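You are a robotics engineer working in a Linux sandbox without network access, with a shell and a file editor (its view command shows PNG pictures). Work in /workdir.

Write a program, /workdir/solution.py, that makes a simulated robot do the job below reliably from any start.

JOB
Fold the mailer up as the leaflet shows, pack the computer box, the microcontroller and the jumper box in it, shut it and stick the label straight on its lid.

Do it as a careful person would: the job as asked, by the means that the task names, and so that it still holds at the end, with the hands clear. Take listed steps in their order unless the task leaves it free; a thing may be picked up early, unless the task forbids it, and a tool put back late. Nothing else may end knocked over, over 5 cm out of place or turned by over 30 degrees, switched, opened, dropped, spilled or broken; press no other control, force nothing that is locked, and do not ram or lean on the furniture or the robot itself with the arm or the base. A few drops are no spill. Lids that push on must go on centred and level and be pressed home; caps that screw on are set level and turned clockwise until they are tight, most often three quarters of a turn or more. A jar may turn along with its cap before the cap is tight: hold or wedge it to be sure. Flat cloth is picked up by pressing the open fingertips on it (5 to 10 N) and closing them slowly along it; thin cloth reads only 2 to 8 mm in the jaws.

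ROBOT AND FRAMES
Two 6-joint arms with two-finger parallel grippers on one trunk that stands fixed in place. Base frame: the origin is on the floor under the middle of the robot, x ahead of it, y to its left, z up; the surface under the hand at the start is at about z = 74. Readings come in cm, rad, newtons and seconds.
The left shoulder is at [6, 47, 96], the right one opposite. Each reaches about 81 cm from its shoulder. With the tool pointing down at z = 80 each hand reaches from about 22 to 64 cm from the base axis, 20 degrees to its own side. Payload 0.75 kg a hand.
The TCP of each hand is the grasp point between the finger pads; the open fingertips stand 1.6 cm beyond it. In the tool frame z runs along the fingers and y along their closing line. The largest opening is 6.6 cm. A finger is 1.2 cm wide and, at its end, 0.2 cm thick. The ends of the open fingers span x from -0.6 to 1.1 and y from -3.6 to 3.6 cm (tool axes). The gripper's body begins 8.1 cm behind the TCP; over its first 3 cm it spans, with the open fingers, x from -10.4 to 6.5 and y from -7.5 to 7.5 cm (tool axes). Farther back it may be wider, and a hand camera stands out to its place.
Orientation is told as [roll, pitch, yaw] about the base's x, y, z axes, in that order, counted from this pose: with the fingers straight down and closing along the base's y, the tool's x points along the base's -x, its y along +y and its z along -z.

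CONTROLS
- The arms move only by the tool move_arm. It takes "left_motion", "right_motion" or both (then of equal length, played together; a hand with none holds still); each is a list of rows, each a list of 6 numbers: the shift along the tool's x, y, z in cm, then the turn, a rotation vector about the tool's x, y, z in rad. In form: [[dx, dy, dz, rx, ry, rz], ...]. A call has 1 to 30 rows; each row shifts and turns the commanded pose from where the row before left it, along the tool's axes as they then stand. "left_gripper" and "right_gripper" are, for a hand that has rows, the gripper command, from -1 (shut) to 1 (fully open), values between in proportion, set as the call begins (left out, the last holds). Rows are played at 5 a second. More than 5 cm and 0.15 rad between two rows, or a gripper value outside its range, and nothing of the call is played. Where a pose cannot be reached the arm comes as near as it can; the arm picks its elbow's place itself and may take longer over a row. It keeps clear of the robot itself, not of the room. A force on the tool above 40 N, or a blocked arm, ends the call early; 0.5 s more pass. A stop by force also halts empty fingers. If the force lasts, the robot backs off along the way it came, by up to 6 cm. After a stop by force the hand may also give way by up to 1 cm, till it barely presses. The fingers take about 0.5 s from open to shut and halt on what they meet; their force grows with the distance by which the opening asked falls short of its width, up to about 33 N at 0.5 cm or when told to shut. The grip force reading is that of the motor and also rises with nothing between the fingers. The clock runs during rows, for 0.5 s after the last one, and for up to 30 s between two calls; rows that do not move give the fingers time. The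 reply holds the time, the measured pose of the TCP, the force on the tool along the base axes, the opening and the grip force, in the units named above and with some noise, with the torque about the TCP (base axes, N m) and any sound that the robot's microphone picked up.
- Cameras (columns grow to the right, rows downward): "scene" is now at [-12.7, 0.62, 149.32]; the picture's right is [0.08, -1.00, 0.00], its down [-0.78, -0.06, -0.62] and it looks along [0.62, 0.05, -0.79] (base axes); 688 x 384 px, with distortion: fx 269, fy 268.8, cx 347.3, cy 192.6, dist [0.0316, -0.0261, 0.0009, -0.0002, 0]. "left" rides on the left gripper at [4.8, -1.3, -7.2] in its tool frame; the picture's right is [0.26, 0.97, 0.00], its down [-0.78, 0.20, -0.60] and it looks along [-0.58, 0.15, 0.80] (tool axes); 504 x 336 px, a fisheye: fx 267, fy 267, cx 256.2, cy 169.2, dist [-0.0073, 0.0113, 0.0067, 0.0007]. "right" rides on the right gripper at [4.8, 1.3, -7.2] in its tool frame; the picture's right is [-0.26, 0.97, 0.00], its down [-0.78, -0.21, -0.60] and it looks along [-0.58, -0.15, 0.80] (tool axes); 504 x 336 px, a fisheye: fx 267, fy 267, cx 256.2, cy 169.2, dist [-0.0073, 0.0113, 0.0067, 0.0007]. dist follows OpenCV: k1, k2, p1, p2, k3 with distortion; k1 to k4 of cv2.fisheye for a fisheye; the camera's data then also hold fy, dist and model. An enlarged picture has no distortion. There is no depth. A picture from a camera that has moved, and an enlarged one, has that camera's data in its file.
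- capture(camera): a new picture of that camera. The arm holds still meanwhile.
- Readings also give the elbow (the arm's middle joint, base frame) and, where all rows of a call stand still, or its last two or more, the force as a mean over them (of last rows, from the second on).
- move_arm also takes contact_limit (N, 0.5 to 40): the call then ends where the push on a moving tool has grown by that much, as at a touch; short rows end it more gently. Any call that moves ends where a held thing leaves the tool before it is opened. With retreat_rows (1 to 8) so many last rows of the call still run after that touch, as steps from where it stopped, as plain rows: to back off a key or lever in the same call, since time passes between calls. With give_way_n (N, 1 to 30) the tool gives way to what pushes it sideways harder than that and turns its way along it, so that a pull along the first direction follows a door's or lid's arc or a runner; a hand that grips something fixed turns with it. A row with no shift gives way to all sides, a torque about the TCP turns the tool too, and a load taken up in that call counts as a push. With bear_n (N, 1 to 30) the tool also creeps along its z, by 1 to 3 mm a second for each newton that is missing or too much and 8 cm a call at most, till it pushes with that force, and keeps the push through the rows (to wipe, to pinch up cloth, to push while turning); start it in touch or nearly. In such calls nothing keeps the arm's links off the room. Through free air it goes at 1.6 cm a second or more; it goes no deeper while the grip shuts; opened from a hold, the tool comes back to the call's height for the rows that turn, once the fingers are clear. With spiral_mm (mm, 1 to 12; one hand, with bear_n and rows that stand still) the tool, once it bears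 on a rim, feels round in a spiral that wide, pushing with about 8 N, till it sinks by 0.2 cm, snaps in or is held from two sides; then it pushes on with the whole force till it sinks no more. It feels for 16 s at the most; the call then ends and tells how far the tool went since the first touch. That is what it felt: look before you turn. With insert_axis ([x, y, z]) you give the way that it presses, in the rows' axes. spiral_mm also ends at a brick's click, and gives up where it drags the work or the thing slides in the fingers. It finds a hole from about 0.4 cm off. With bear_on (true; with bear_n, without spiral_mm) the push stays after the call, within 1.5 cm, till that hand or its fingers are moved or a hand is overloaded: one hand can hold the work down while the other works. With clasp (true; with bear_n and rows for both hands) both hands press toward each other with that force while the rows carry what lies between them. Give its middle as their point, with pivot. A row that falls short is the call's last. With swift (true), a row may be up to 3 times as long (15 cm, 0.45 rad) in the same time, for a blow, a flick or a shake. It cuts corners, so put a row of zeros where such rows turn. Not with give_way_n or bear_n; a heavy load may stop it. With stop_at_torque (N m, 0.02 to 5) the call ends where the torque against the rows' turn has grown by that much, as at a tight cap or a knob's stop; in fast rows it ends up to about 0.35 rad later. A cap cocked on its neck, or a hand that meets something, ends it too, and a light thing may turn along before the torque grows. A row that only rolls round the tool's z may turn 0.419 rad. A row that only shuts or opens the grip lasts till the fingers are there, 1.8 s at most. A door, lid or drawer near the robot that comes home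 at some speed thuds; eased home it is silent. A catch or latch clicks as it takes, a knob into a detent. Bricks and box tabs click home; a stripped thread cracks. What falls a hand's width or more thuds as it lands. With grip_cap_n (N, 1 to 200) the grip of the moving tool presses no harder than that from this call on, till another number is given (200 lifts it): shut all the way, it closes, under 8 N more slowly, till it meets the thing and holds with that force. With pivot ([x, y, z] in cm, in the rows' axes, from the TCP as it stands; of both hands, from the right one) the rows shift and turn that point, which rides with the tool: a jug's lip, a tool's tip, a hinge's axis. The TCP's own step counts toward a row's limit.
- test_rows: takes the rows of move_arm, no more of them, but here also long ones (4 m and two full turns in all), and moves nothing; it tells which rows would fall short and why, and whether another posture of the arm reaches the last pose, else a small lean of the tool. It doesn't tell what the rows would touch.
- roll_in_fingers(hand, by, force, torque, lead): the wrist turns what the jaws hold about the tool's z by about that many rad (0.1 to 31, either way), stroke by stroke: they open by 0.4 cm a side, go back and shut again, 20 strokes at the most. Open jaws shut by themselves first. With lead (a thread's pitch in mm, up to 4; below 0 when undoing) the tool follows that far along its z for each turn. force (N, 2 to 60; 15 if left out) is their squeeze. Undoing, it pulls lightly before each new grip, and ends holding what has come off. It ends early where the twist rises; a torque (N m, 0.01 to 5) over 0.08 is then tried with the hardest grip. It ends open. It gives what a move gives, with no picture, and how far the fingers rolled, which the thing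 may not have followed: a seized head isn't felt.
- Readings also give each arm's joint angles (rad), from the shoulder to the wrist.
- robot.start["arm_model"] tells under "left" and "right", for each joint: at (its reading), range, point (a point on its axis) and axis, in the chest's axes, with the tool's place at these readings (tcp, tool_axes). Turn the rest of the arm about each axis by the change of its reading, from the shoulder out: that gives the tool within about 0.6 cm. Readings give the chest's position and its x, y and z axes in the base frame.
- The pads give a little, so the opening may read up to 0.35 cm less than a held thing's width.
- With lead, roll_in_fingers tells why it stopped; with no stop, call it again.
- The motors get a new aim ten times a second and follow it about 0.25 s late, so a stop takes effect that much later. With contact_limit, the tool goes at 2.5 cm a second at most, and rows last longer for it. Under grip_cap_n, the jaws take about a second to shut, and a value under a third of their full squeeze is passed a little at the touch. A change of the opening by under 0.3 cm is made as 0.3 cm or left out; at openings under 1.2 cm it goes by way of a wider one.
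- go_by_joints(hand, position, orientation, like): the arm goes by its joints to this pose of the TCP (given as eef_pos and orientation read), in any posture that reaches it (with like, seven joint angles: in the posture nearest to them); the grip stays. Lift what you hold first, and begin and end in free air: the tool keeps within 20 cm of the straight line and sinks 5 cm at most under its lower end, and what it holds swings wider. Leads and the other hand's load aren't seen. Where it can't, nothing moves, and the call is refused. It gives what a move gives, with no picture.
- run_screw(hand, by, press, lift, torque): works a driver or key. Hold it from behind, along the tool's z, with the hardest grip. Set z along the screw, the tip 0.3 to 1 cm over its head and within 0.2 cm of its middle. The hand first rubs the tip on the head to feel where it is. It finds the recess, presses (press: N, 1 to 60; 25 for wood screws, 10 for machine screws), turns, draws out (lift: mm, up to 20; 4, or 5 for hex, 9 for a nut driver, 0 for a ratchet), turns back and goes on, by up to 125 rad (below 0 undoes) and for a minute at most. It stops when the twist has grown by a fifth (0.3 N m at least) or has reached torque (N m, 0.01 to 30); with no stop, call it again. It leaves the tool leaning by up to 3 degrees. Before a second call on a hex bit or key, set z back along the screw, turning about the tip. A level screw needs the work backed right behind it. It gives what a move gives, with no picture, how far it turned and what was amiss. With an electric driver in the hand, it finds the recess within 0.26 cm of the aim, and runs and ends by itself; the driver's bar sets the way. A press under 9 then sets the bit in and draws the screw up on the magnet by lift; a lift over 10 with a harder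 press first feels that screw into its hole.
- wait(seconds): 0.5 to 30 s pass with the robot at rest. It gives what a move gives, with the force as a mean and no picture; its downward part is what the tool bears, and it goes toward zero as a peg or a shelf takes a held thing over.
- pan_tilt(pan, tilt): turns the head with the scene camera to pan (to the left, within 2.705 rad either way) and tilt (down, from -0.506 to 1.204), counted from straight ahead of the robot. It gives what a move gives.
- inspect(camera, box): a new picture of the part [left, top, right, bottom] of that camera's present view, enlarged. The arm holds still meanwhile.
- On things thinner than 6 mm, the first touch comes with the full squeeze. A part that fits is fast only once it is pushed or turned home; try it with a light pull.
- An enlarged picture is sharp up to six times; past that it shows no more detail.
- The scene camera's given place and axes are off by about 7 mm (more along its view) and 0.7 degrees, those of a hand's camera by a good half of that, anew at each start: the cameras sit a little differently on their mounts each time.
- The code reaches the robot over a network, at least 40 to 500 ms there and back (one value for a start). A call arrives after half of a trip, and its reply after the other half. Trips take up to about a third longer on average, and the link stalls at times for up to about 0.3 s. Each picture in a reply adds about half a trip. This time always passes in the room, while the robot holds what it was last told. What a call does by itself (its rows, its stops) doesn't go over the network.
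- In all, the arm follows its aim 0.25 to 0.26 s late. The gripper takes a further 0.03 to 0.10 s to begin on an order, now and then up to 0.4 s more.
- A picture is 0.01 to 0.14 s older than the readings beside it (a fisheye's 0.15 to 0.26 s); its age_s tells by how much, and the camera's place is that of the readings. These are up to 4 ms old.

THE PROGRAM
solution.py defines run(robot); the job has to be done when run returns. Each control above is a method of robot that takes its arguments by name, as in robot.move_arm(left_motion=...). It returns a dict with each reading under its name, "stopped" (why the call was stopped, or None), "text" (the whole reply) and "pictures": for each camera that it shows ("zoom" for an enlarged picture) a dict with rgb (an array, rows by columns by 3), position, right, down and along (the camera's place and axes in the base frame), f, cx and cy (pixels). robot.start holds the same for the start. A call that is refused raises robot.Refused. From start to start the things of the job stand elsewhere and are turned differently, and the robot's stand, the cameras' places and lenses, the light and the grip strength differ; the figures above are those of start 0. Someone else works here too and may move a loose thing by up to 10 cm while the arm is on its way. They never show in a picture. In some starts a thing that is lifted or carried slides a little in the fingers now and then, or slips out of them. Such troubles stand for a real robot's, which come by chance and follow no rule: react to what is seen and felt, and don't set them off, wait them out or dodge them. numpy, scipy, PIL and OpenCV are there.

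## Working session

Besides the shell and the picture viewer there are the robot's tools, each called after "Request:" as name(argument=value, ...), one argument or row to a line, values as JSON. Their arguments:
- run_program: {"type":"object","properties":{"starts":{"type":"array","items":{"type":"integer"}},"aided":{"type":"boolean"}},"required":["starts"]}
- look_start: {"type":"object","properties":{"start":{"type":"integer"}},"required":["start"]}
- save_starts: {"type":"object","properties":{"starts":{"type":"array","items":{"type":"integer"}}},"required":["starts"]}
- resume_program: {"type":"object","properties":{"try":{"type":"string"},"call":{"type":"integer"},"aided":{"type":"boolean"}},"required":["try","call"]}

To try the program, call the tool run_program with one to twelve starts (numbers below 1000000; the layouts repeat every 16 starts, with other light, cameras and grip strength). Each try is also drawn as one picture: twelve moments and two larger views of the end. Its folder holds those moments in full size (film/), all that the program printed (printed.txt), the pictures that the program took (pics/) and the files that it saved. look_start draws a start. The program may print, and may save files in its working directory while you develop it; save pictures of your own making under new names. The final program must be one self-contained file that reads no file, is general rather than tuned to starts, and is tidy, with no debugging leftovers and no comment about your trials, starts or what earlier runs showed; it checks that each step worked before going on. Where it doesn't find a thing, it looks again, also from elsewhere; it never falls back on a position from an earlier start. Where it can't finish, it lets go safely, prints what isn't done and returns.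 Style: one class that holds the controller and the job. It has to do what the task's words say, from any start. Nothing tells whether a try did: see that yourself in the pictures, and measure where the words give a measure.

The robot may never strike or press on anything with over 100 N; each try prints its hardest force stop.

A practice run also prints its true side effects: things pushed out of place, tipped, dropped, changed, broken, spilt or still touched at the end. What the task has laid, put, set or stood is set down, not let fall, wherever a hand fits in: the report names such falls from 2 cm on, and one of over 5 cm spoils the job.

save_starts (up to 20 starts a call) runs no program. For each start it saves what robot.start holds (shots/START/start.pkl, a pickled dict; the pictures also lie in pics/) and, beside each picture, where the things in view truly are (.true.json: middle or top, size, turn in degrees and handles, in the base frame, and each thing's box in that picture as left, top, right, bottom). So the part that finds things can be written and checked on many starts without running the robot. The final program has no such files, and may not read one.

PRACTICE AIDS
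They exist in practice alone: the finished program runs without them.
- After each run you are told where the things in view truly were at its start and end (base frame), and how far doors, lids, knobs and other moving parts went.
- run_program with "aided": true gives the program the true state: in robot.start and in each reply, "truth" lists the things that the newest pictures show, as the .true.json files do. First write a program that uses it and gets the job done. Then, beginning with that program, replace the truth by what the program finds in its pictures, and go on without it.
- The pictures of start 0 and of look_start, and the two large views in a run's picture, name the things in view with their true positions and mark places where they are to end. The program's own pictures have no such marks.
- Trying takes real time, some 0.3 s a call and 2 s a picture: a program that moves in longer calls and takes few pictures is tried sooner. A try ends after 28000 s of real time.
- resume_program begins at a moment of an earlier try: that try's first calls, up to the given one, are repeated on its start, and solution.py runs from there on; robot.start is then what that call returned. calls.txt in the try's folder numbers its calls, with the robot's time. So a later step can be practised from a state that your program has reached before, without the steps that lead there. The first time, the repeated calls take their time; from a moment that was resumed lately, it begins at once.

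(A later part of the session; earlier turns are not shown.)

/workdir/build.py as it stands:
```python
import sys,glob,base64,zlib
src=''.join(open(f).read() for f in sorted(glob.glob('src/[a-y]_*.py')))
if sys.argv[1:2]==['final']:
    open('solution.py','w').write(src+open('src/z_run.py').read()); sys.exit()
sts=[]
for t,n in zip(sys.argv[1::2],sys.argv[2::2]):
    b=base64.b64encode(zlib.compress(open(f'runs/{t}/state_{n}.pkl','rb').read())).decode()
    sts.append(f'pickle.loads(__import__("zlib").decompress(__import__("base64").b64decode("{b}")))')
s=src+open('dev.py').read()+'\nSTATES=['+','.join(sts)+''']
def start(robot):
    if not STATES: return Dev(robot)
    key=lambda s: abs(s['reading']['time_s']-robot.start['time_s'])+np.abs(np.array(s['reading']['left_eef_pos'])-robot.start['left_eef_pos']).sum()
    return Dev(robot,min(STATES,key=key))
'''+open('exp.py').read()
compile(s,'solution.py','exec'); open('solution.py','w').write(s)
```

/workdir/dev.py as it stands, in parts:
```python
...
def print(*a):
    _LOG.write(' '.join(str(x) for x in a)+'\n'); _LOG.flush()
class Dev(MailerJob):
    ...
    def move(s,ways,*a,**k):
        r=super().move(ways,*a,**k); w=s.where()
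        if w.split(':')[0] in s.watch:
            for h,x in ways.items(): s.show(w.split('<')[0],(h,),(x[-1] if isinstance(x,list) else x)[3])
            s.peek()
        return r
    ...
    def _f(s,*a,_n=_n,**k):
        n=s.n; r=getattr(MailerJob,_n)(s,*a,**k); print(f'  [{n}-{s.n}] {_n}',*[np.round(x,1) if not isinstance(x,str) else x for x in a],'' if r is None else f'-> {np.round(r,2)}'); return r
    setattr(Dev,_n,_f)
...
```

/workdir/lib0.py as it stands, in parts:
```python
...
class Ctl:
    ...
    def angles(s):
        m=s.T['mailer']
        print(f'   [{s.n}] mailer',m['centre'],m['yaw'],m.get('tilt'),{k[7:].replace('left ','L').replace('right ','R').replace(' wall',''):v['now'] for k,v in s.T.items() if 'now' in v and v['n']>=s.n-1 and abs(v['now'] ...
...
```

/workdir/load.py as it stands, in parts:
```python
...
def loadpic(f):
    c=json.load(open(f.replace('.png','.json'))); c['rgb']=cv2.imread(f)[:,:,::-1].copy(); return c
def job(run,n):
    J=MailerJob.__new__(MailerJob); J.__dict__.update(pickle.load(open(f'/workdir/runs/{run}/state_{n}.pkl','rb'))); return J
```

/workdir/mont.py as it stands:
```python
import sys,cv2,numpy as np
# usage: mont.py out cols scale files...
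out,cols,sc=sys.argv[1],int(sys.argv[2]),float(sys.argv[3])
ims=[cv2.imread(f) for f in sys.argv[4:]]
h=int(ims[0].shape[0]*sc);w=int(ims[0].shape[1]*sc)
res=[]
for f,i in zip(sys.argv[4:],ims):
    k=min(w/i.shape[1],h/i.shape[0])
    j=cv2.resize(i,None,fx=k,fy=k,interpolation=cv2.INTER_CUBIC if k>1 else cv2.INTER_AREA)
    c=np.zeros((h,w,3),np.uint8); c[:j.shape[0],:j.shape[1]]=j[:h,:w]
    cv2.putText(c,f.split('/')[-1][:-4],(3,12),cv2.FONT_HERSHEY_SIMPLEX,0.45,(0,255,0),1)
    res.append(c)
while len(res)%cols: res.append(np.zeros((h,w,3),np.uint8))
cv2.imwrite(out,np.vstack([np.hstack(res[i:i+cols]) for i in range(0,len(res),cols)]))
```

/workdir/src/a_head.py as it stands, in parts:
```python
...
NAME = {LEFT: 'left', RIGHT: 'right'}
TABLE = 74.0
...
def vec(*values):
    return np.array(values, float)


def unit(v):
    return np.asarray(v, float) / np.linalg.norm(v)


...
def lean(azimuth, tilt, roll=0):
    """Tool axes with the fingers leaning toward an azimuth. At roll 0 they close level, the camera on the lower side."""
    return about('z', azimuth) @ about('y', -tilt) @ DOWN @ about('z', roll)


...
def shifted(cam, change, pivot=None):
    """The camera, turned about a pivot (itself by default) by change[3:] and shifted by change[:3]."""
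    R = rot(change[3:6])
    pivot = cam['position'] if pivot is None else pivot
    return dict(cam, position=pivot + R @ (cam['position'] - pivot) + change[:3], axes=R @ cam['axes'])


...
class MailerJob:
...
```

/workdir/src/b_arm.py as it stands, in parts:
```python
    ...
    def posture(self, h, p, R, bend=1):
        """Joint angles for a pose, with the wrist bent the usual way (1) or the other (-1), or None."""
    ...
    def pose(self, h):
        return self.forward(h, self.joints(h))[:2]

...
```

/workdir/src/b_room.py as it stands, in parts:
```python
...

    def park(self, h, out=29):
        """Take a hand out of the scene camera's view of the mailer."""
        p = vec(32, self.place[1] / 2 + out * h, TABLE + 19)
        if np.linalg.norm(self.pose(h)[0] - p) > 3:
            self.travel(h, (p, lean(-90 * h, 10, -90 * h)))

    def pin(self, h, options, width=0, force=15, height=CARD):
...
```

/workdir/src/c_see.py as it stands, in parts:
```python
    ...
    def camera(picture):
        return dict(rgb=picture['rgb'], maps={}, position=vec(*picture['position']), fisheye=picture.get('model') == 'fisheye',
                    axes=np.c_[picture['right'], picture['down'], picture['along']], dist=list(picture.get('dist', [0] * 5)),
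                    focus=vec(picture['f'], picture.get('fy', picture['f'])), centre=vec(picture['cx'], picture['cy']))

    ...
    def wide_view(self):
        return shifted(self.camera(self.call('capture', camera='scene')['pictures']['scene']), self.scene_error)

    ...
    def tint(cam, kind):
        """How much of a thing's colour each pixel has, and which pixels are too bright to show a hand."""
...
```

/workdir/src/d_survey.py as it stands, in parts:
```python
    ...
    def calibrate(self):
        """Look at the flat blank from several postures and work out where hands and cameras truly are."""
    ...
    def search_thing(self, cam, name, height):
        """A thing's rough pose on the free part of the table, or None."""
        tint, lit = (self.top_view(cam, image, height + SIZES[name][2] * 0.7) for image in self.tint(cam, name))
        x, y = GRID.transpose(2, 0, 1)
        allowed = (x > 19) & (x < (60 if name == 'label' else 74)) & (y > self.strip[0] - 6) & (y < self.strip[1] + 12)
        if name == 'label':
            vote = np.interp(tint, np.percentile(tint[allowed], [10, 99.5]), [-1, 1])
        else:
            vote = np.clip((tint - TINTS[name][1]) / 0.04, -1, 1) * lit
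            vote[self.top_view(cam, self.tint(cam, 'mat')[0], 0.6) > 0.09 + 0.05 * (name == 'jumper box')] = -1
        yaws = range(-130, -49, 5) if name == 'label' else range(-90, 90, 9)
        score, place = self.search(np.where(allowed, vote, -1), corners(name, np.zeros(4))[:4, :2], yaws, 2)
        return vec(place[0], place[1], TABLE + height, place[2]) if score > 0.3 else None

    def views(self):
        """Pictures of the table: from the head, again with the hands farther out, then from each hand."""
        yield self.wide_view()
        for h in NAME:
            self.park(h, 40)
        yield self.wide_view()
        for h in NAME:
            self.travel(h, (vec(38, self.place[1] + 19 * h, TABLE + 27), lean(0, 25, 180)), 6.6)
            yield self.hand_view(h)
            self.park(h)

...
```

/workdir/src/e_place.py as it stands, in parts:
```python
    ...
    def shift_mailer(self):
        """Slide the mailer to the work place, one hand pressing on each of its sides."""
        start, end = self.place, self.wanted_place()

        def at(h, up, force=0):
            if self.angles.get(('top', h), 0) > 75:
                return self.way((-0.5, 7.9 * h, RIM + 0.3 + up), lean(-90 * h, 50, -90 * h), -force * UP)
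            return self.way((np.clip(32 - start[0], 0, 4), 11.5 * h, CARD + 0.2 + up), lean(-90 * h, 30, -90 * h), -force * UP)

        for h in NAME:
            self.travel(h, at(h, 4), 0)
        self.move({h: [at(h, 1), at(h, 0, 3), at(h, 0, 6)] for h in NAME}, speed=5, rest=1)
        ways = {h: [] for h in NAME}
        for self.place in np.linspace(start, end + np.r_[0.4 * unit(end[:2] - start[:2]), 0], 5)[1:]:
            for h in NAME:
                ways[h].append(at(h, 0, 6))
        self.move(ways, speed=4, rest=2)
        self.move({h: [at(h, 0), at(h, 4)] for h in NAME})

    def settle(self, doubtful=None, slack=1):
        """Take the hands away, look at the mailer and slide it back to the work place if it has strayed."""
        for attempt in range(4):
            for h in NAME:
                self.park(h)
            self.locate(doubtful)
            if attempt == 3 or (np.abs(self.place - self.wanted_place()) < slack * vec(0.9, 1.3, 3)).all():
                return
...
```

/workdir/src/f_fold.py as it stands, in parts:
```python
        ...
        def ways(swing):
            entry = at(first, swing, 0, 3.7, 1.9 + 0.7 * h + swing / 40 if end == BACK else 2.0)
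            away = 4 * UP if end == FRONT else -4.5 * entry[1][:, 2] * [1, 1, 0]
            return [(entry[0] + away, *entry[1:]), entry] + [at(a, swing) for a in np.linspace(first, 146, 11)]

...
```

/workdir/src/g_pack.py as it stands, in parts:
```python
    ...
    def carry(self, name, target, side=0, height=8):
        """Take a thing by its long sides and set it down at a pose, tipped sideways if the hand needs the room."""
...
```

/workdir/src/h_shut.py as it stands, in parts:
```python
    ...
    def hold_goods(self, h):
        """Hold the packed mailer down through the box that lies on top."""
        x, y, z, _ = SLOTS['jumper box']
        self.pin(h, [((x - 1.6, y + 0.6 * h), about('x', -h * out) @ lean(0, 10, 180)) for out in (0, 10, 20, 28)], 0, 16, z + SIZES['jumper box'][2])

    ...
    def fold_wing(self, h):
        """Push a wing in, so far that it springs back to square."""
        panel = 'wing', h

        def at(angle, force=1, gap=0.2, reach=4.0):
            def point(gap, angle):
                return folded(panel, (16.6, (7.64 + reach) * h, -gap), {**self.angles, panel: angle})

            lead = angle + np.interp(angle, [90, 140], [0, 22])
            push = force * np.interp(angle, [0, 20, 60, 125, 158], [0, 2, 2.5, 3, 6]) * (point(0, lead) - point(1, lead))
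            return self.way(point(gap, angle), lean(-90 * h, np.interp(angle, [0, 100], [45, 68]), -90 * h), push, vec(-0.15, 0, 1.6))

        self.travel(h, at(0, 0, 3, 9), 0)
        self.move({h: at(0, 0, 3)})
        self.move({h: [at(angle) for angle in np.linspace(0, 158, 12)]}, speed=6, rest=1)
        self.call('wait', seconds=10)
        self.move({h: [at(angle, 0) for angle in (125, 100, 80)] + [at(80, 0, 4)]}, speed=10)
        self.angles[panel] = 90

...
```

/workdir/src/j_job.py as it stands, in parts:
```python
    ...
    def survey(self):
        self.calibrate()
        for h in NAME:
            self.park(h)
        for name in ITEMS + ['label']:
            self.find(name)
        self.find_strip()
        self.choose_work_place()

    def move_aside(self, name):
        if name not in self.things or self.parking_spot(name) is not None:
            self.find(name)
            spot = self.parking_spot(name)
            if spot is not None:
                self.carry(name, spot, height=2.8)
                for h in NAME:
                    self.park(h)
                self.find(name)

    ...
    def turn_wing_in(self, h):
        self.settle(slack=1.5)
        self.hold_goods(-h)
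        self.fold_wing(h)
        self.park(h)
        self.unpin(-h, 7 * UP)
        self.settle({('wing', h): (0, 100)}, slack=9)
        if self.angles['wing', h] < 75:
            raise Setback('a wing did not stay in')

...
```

```bash
cd /workdir; for s in 0 1 5 14; do echo "#### $s"; cut -c1-250 runs/073_start$s/log.txt; done
```

```text
#### 0
== mark 0 survey () cpu=0 t=0.0
  [23] calibration 0.97 [29.8 -3.2 -6.9] ([29.5, -3.5], -7.0)
  [27] computer box scene [ 44.6  16.4 -68.1] err [ 0.1  0.4 -0.1]
  [29] microcontroller scene [ 28.3 -30.2 -16.7] err [0.4 0.4 0.3]
  [31] jumper box scene [59.2 17.4 61.9] err [ 0.2  0.6 -0.1]
     BAD thing [59.0, 16.8, 74.8] -118.0 0
  [33] label scene [ 41.6 -25.9 -89. ] err [ 0.5  0.3 -0. ]
  strip [-35.5  24.   64. ] work [33.4 -1.3 -6. ]
== mark 34 move_aside ('jumper box',) cpu=4 t=36.5
  [36] jumper box scene [59.2 17.4 61.9] err [ 0.2  0.6 -0.1]
     BAD thing [59.0, 16.8, 74.8] -118.0 0
  [38] jumper box hand [59.  17.3 62. ] err [ 0.   0.5 -0. ]
  [36-46] carry jumper box [ 59.5  20.8  74.  -96. ] 
  [49] jumper box scene [59.6 21.3 84.2] err [0.1 0.5 0.2]
== mark 49 move_aside ('microcontroller',) cpu=6 t=62.3
== mark 49 move_aside ('computer box',) cpu=6 t=62.3
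  [51] computer box scene [ 44.6  16.4 -68. ] err [ 0.1  0.4 -0. ]
  [53] computer box hand None err None
     BAD thing [51.1, 15.9, 74.8] -71.0 0
setback: the computer box is no longer where it was
     at carry:1242 < _f:1694 < move_aside:1459 < persist:1423
      setback M [29.5, -3.5] -7.0  {}
  [62] computer box scene [ 51.2  16.3 -70.9] err [0.1 0.4 0.1]
== mark 62 stand_wall (1,) cpu=6 t=80.3
  [63] locate [29.8 -3.2 -6.9] err [0.3 0.3 0.1] share 0.68 
  [63-68] shift_mailer 
  [71] locate [33.1 -1.4 -6.6] err [0.2 0.4 0.4] share 0.75 
  [71-83] lift_ear 1 -> -0.13
  [86] locate [33.4 -1.1 -7.2] err [0.2 0.3 0.8] share 0.72 
  [86-98] lift_ear -1 -> 0.01
  [101] locate [33.4 -1.2 -7.2] err [0.2 0.3 0.8] share 0.75 
                                                                                                                    ~~~~~~~~^^^^^
    return _wrapfunc(a, 'round', decimals=decimals, out=out)
    return _wrapit(obj, method, *args, **kwds)
    result = getattr(arr, method)(*args, **kwds)
numpy._core._exceptions._UFuncOutputCastingError: Cannot cast ufunc 'multiply' output from dtype('float64') to dtype('bool') with casting rule 'same_kind'

#### 1
== mark 0 survey () cpu=0 t=0.0
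  [23] calibration 0.96 [ 34.1  -3.6 -17.5] ([34.2, -3.4], -18.0)
  [27] computer box scene [ 50.3  10.1 -81.5] err [-0.2 -0.3  0.5]
  [29] microcontroller scene [ 40.4 -34.1 -26.9] err [-0.  -0.3  0.1]
  [31] jumper box scene [60.5 13.5  7.6] err [-0.2 -0.2 -0.4]
  [33] label scene [ 57.8  27.  -90.1] err [ 9.  59.9 -1.1]
     BAD thing [48.8, -32.9, 81.6] -89.0 0
  strip [-41.5  18.5  74.5] work [34.2 -6.  -6. ]
== mark 34 move_aside ('jumper box',) cpu=4 t=33.3
== mark 34 move_aside ('microcontroller',) cpu=11 t=33.3
  [36] microcontroller scene [ 40.4 -34.1 -26.9] err [-0.  -0.3  0.1]
  [38] microcontroller hand [ 40.3 -34.  -26.4] err [-0.1 -0.2  0.6]
  [36-46] carry microcontroller [ 40.4 -36.1  74.  -26.9] 
  [49] microcontroller scene [ 40.4 -36.3 -27.5] err [-0.1 -0.3 -0.5]
== mark 49 move_aside ('computer box',) cpu=12 t=66.1
  [51] computer box scene [ 50.3  10.1 -81.5] err [-0.2 -0.3  0.5]
  [53] computer box hand [ 50.5  10.  -81.4] err [-0.  -0.4  0.6]
  [51-62] carry computer box [ 51.8  13.1  74.  -81.5] 
  [65] computer box scene [ 51.3  12.7 -82.2] err [-0.2 -0.3 -0.2]
== mark 65 stand_wall (1,) cpu=20 t=94.0
  [66] locate [ 34.1  -3.6 -17.5] err [-0.1 -0.2  0.5] share 0.83 
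  [66-72] shift_mailer 
  [75] locate [ 33.8  -4.3 -11.9] err [-0.1 -0.2  0.1] share 0.80 
  [75-80] shift_mailer 
  [83] locate [ 33.6  -4.4 -11. ] err [-0.2 -0.2 -0. ] share 0.81 
  [83-88] shift_mailer 
  [91] locate [ 33.6  -4.5 -10.4] err [-0.1 -0.3 -0.4] share 0.80 
  [91-104] lift_ear 1 -> 0.37
  [108] locate [ 33.7  -4.4 -10.3] err [-0.1 -0.2 -0.3] share 0.76 
  [108-113] shift_mailer 
  [117] locate [ 33.7  -4.5 -10.1] err [-0.1 -0.3 -0.1] share 0.75 
  [117-123] shift_mailer 
  [127] locate [33.7 -4.6 -9.9] err [-0.1 -0.2  0.1] share 0.75 
  [127-132] shift_mailer 
  [135] locate [33.5 -4.5 -8.9] err [-0.1 -0.2  0.1] share 0.74 
  [135-148] lift_ear -1 -> 0.31
  [151] locate [33.5 -4.7 -8.9] err [-0.1 -0.3  0.1] share 0.79 
   NOTE 156 travel:509<raise_wall:1058 ["left hand out of reach, approached as far as the arm can: row 11 (row 11: the arm can't take that pose from this posture; short by 0.8 cm and 0.035 rad)"]
                                                                                                                    ~~~~~~~~^^^^^
    return _wrapfunc(a, 'round', decimals=decimals, out=out)
    return _wrapit(obj, method, *args, **kwds)
    result = getattr(arr, method)(*args, **kwds)
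numpy._core._exceptions._UFuncOutputCastingError: Cannot cast ufunc 'multiply' output from dtype('float64') to dtype('bool') with casting rule 'same_kind'

#### 5
== mark 0 survey () cpu=1 t=0.0
  [23] calibration 0.94 [27.2  8.5 -9. ] ([27.0, 8.5], -9.0)
  [27] computer box scene [46.1 25.4 69.2] err [ 0.2 -0.1 -0.8]
  [29] microcontroller scene [ 32.  -17.9 -57.6] err [ 0.1 -0.   0.4]
  [31] jumper box scene [ 56.6  22.2 -40.8] err [ 0.3 -0.2  0.2]
  [33] label scene [ 41.8 -18.5 -89.6] err [ 0.1 -0.1 -0.6]
  strip [-26.   33.5  64.5] work [33.4  8.2 -6. ]
== mark 34 move_aside ('jumper box',) cpu=4 t=32.1
  [36] jumper box scene [ 56.6  22.2 -40.8] err [ 0.3 -0.2  0.2]
  [38] jumper box hand None err None
     BAD thing [59.3, 28.2, 74.8] 131.0 0
setback: the jumper box is no longer where it was
     at carry:1242 < _f:1694 < move_aside:1459 < persist:1423
      setback M [27.0, 8.5] -9.0  {}
  [47] jumper box scene [ 59.6  28.1 -49.7] err [ 0.3 -0.1 -0.7]
  [49] jumper box hand [ 59.6  28.  -49.8] err [ 0.3 -0.2 -0.8]
  [47-57] carry jumper box [ 60.1  28.1  74.  -96. ] 
  [60] jumper box scene [60.  28.1 83.7] err [ 0.3 -0.1 -0.3]
== mark 60 move_aside ('microcontroller',) cpu=6 t=71.0
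  [62] microcontroller scene [ 32.  -17.9 -57.6] err [ 0.1 -0.   0.4]
  [64] microcontroller hand [ 31.9 -17.8 -58.5] err [ 0.   0.1 -0.5]
  [62-72] carry microcontroller [ 32.  -19.9  74.   -6. ] 
  [75] microcontroller scene [ 32.  -20.3  -6.4] err [ 0.1 -0.1 -0.4]
== mark 75 move_aside ('computer box',) cpu=8 t=94.7
  [77] computer box scene [46.1 25.4 69.6] err [ 0.2 -0.1 -0.4]
  [79] computer box hand [46.1 25.4 69. ] err [ 0.2 -0.1 -1. ]
  [77-87] carry computer box [50.6 28.4 74.  -6. ] 
  [90] computer box scene [50.3 28.7 -5.8] err [ 0.2 -0.1  0.2]
== mark 90 stand_wall (1,) cpu=9 t=119.2
  [91] locate [27.2  8.5 -9. ] err [ 0.2 -0.   0. ] share 0.62 
  [91-96] shift_mailer 
  [99] locate [32.8  8.2 -8.2] err [ 0.2 -0.  -0.2] share 0.73 
  [99-111] lift_ear 1 -> 0.14
  [114] locate [33.   8.4 -8.2] err [ 0.2 -0.  -0.2] share 0.74 
  [114-127] lift_ear -1 -> 0.18
  [130] locate [33.  8. -8.] err [ 0.2 -0.1  0. ] share 0.73 
                                                                                                                    ~~~~~~~~^^^^^
    return _wrapfunc(a, 'round', decimals=decimals, out=out)
    return _wrapit(obj, method, *args, **kwds)
    result = getattr(arr, method)(*args, **kwds)
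numpy._core._exceptions._UFuncOutputCastingError: Cannot cast ufunc 'multiply' output from dtype('float64') to dtype('bool') with casting rule 'same_kind'

#### 14
== mark 0 survey () cpu=0 t=0.0
  [23] calibration 0.80 [29.9 13.1  3.3] ([29.9, 13.1], 4.0)
  [28] computer box scene [ 43.5  32.2 -85.5] err [ 0.3 -0.1 -1.5]
  [30] microcontroller scene [ 24.9 -14.6 -24. ] err [-0.4  0.1 -0. ]
  [32] jumper box scene [ 59.5  36.  -46.8] err [ 0.3 -0.2 -0.8]
  [34] label scene [ 41.  -11.3 -90.6] err [-0.2 -0.1 -0.6]
  strip [-21.   38.5  64. ] work [33.4 12.5 -6. ]
== mark 35 move_aside ('jumper box',) cpu=4 t=40.7
  [37] jumper box scene [ 59.5  36.  -46.7] err [ 0.3 -0.2 -0.7]
  [39] jumper box hand [ 59.5  36.2 -46.8] err [ 0.3 -0.  -0.8]
  [37-47] carry jumper box [ 59.5  28.   74.  -96. ] 
  [50] jumper box scene [59.3 27.3 84.6] err [ 0.3 -0.3 -0.4]
== mark 50 move_aside ('microcontroller',) cpu=6 t=70.8
== mark 50 move_aside ('computer box',) cpu=6 t=70.8
  [52] computer box scene [ 43.5  32.2 -85.5] err [ 0.3 -0.1 -1.5]
  [54] computer box hand [ 43.5  32.3 -85.2] err [ 0.3  0.  -1.2]
  [52-63] carry computer box [50.5 33.2 74.  -6. ] 
  [66] computer box scene [50.4 32.8 -5.7] err [ 0.3 -0.2  0.3]
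== mark 66 stand_wall (1,) cpu=8 t=106.1
  [67] locate [29.9 13.1  3.3] err [-0.   0.  -0.7] share 0.68 
  [67-73] shift_mailer 
  [78] locate [33.1 12.5 -5. ] err [ 0.  0. -1.] share 0.76 
  [78-92] lift_ear 1 -> -0.03
  [95] locate [33.4 12.9 -4.9] err [ 0.   0.  -0.9] share 0.77 
  [95-107] lift_ear -1 -> 0.07
  [112] locate [33.3 12.6 -4.5] err [-0.   0.  -0.5] share 0.74 
                                                                                                                    ~~~~~~~~^^^^^
    return _wrapfunc(a, 'round', decimals=decimals, out=out)
    return _wrapit(obj, method, *args, **kwds)
    result = getattr(arr, method)(*args, **kwds)
numpy._core._exceptions._UFuncOutputCastingError: Cannot cast ufunc 'multiply' output from dtype('float64') to dtype('bool') with casting rule 'same_kind'
```

```bash
cd /workdir; ls runs/073_start1/pics | grep png | tr '\n' ' '; python3 mont.py tmp/b.png 2 1.0 runs/073_start1/pics/032_scene.png runs/073_start1/pics/033_zoom.png runs/073_start0/pics/032_scene.png runs/073_start14/pics/033_scene.png
```

```text
000_left.png 000_right.png 000_scene.png 004_scene.png 005_zoom.png 007_left.png 008_right.png 011_left.png 012_right.png 014_left.png 015_right.png 018_left.png 019_right.png 021_left.png 022_right.png 025_left.png 026_right.png 030_scene.png 031_zoom.png 032_scene.png 033_zoom.png 034_scene.png 035_zoom.png 036_scene.png 037_zoom.png 038_scene.png 039_scene.png 040_zoom.png 043_right.png 056_scene.png 057_zoom.png 058_scene.png 059_zoom.png 062_left.png 075_scene.png 076_zoom.png 077_zoom.png 088_zoom.png 098_zoom.png 108_zoom.png 128_zoom.png 139_zoom.png 151_zoom.png 160_zoom.png 178_zoom.png 
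```

View /workdir/tmp/b.png

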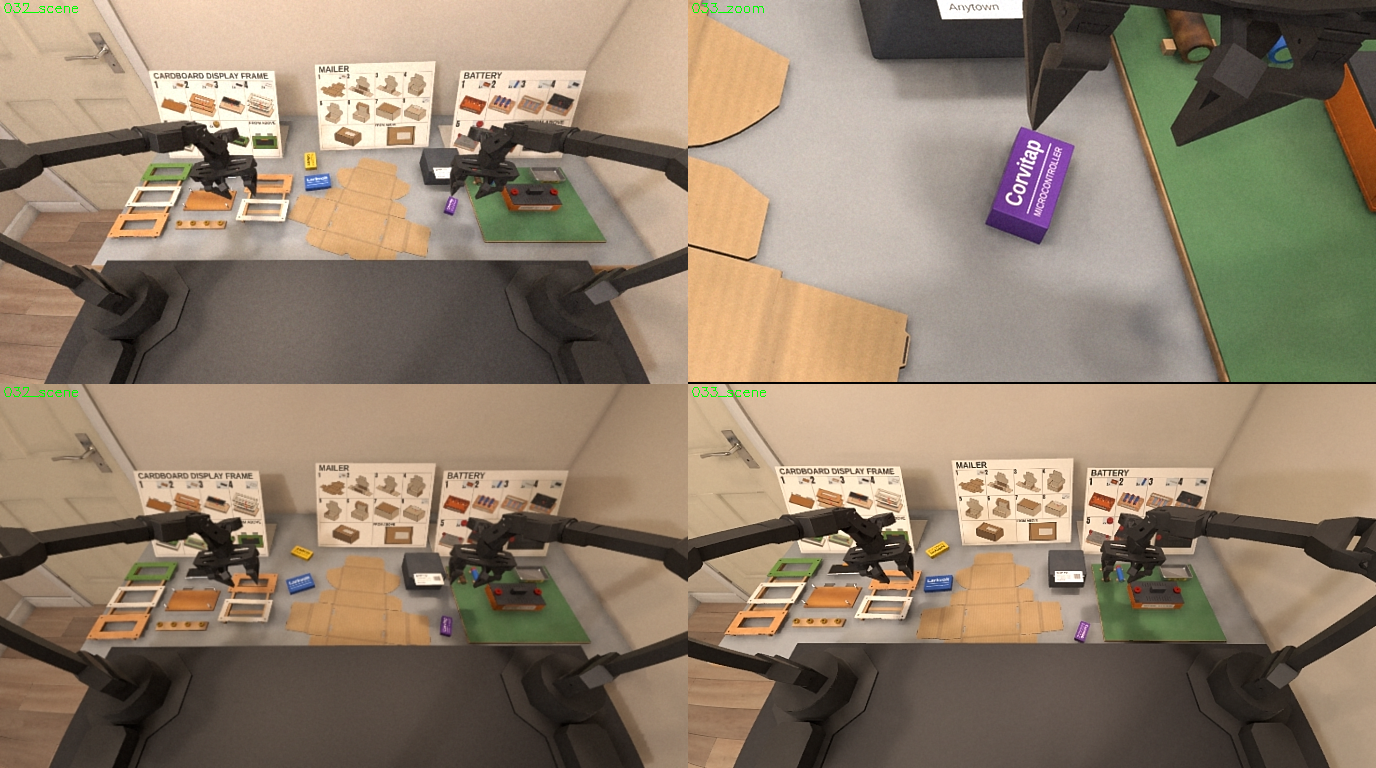

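```bash
cd /workdir; python3 - <<'E'
p='src/b_room.py'; s=open(p).read()
s=s.replace("def park(self, h, out=29):","def park(self, h, out=30):")
open(p,'w').write(s)
p='src/d_survey.py'; s=open(p).read()
s=s.replace('''        allowed = (x > 19) & (x < (60 if name == 'label' else 74)) & (y > self.strip[0] - 6) & (y < self.strip[1] + 12)
        if name == 'label':
            vote = np.interp(tint, np.percentile(tint[allowed], [10, 99.5]), [-1, 1])
''','''        allowed = (x > 19) & (x < 74) & (y > self.strip[0] - 6) & (y < self.strip[1] + 12)
        if name == 'label':
            allowed &= (x < 60) & (y < self.place[1] - 10)
            vote = np.interp(tint, np.percentile(tint[allowed], [10, 99.5]), [-1, 1])
''').replace("if score > 0.3 else None\n\n    def views","if score > (0.5 if name == 'label' else 0.3) else None\n\n    def views")
s=s.replace('''        """Pictures of the table: from the head, again with the hands farther out, then from each hand."""
        yield self.wide_view()
        for h in NAME:
            self.park(h, 40)
        yield self.wide_view()
''','''        """Pictures of the table: from the head with the hands out of its way, then from each hand."""
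        for out in (37, 45):
            for h in NAME:
                self.park(h, out)
            yield self.wide_view()
''')
open(p,'w').write(s)
p='src/b_room.py'; s=open(p).read()
s=s.replace('''        p = vec(32, self.place[1] / 2 + out * h, TABLE + 19)
        if np.linalg.norm(self.pose(h)[0] - p) > 3:
''','''        p = vec(32, self.place[1] / 2 + out * h, TABLE + 19)
        off = self.pose(h)[0] - p
        if np.hypot(off[0], off[2]) > 3 or off[1] * h < -3:
''')
open(p,'w').write(s)
p='src/j_job.py'; s=open(p).read()
s=s.replace('''        self.calibrate()
        for h in NAME:
            self.park(h)
''','''        self.calibrate()
''').replace('''                self.carry(name, spot, height=2.8)
                for h in NAME:
                    self.park(h)
''','''                self.carry(name, spot, height=2.8)
''').replace('''        self.settle(slack=1.5)
        self.hold_goods(-h)
''','''        self.settle({('wing', h): (-30, 100)}, slack=1.5)
        self.hold_goods(-h)
''')
open(p,'w').write(s)
p='src/h_shut.py'; s=open(p).read()
s=s.replace("        panel = 'wing', h\n","        panel = 'wing', h\n        first = min(self.angles.get(panel, 0), 30)\n").replace("at(0, 0, 3, 9), 0)","at(first, 0, 3, 9), 0)").replace("at(0, 0, 3)})","at(first, 0, 3)})").replace("np.linspace(0, 158, 12)","np.linspace(first, 158, 12)")
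open(p,'w').write(s)
p='src/e_place.py'; s=open(p).read()
s=s.replace("np.linspace(start, end + np.r_[0.4 * unit(end[:2] - start[:2]), 0], 5)","np.linspace(start, end, 5)")
s=s.replace('''        self.move(ways, speed=4, rest=2)
        self.move({h: [at(h, 0), at(h, 4)] for h in NAME})
''','''        self.move(ways, speed=4, rest=2)
        lead = dict.fromkeys(NAME, 0)
        for _ in range(3):
            lag = {h: np.clip(ways[h][-1][0] - self.pose(h)[0], -1, 1) * (1, 1, 0) for h in NAME}
            if np.linalg.norm(list(lag.values()), axis=1).max() < 0.2:
                break
            lead = {h: lead[h] + lag[h] for h in NAME}
            self.move({h: (ways[h][-1][0] + lead[h], *ways[h][-1][1:]) for h in NAME}, speed=3, rest=2)
        self.move({h: [at(h, 0, 6), at(h, 0), at(h, 4)] for h in NAME})
''')
open(p,'w').write(s)
s=open('dev.py').read()
s=s.replace("f'-> {np.round(r,2)}'","f'-> {r*1:.2f}'")
open('dev.py','w').write(s)
E
cat > t25.py <<'E'
from t8 import *
J=job('073_start1',34)
for run,f in (('073_start1','036'),('073_start0','032'),('073_start14','033')):
    J=job(run,34 if run!='073_start14' else 35); J.strip=(-99,99,75); cam=shifted(MailerJob.camera(loadpic(f'runs/{run}/pics/{f}_scene.png')),J.scene_error)
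    o=J.search; J.search=lambda *a:(lambda r:(print(r),r)[1])(o(*a)); J.search_thing(cam,'label',7.5)
for y in(-12,0,13):
    for h in NAME:
        for out in (30,37,45): print(y,h,out,J.posture(h,vec(32,y/2+out*h,93),lean(-90*h,10,-90*h)))
E
OMP_NUM_THREADS=1 python3 t25.py
```

```text
(np.float32(0.42199218), array([ 49.5, -31.5, -60. ]))
(np.float32(0.6339875), array([ 41.5, -25.5, -90. ]))
(np.float32(0.65449977), array([ 41., -11., -90.]))
-12 1 30 [ 0.64 -0.01  2.04  0.17  1.01  0.56]
-12 1 37 [ 0.45 -0.12  2.17  0.18  1.02  0.36]
-12 1 45 [ 0.17 -0.2   2.26  0.2   1.07  0.08]
-12 -1 30 [ 0.28 -0.18  2.23  0.19  1.05  0.19]
-12 -1 37 [ 0.02 -0.22  2.27  0.2   1.09 -0.07]
-12 -1 45 [-0.28 -0.18  2.23  0.18  1.14 -0.36]
0 1 30 [ 0.48 -0.11  2.16  0.18  1.02  0.39]
0 1 37 [ 0.25 -0.19  2.24  0.2   1.06  0.15]
0 1 45 [-0.06 -0.21  2.27  0.2   1.11 -0.15]
0 -1 30 [ 0.48 -0.11  2.16  0.18  1.02  0.39]
0 -1 37 [ 0.25 -0.19  2.24  0.2   1.05  0.15]
0 -1 45 [-0.06 -0.21  2.27  0.2   1.11 -0.15]
13 1 30 [ 0.26 -0.18  2.24  0.19  1.05  0.17]
13 1 37 [ 0.   -0.22  2.27  0.2   1.1  -0.09]
13 1 45 [-0.3  -0.18  2.23  0.18  1.15 -0.38]
13 -1 30 [ 0.66 -0.    2.03  0.16  1.01  0.58]
13 -1 37 [ 0.46 -0.12  2.17  0.18  1.02  0.37]
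13 -1 45 [ 0.19 -0.2   2.25  0.2   1.06  0.1 ]
```

```bash
cd /workdir; sed -i "s/(0.5 if name == 'label' else 0.3)/(0.47 if name == 'label' else 0.3)/" src/d_survey.py; python3 build.py; OMP_NUM_THREADS=1 python3 t24.py 6 2>&1 | cut -c1-200
```

```text
The job is done.
6: calls 320 rows 2453 51s
   
```

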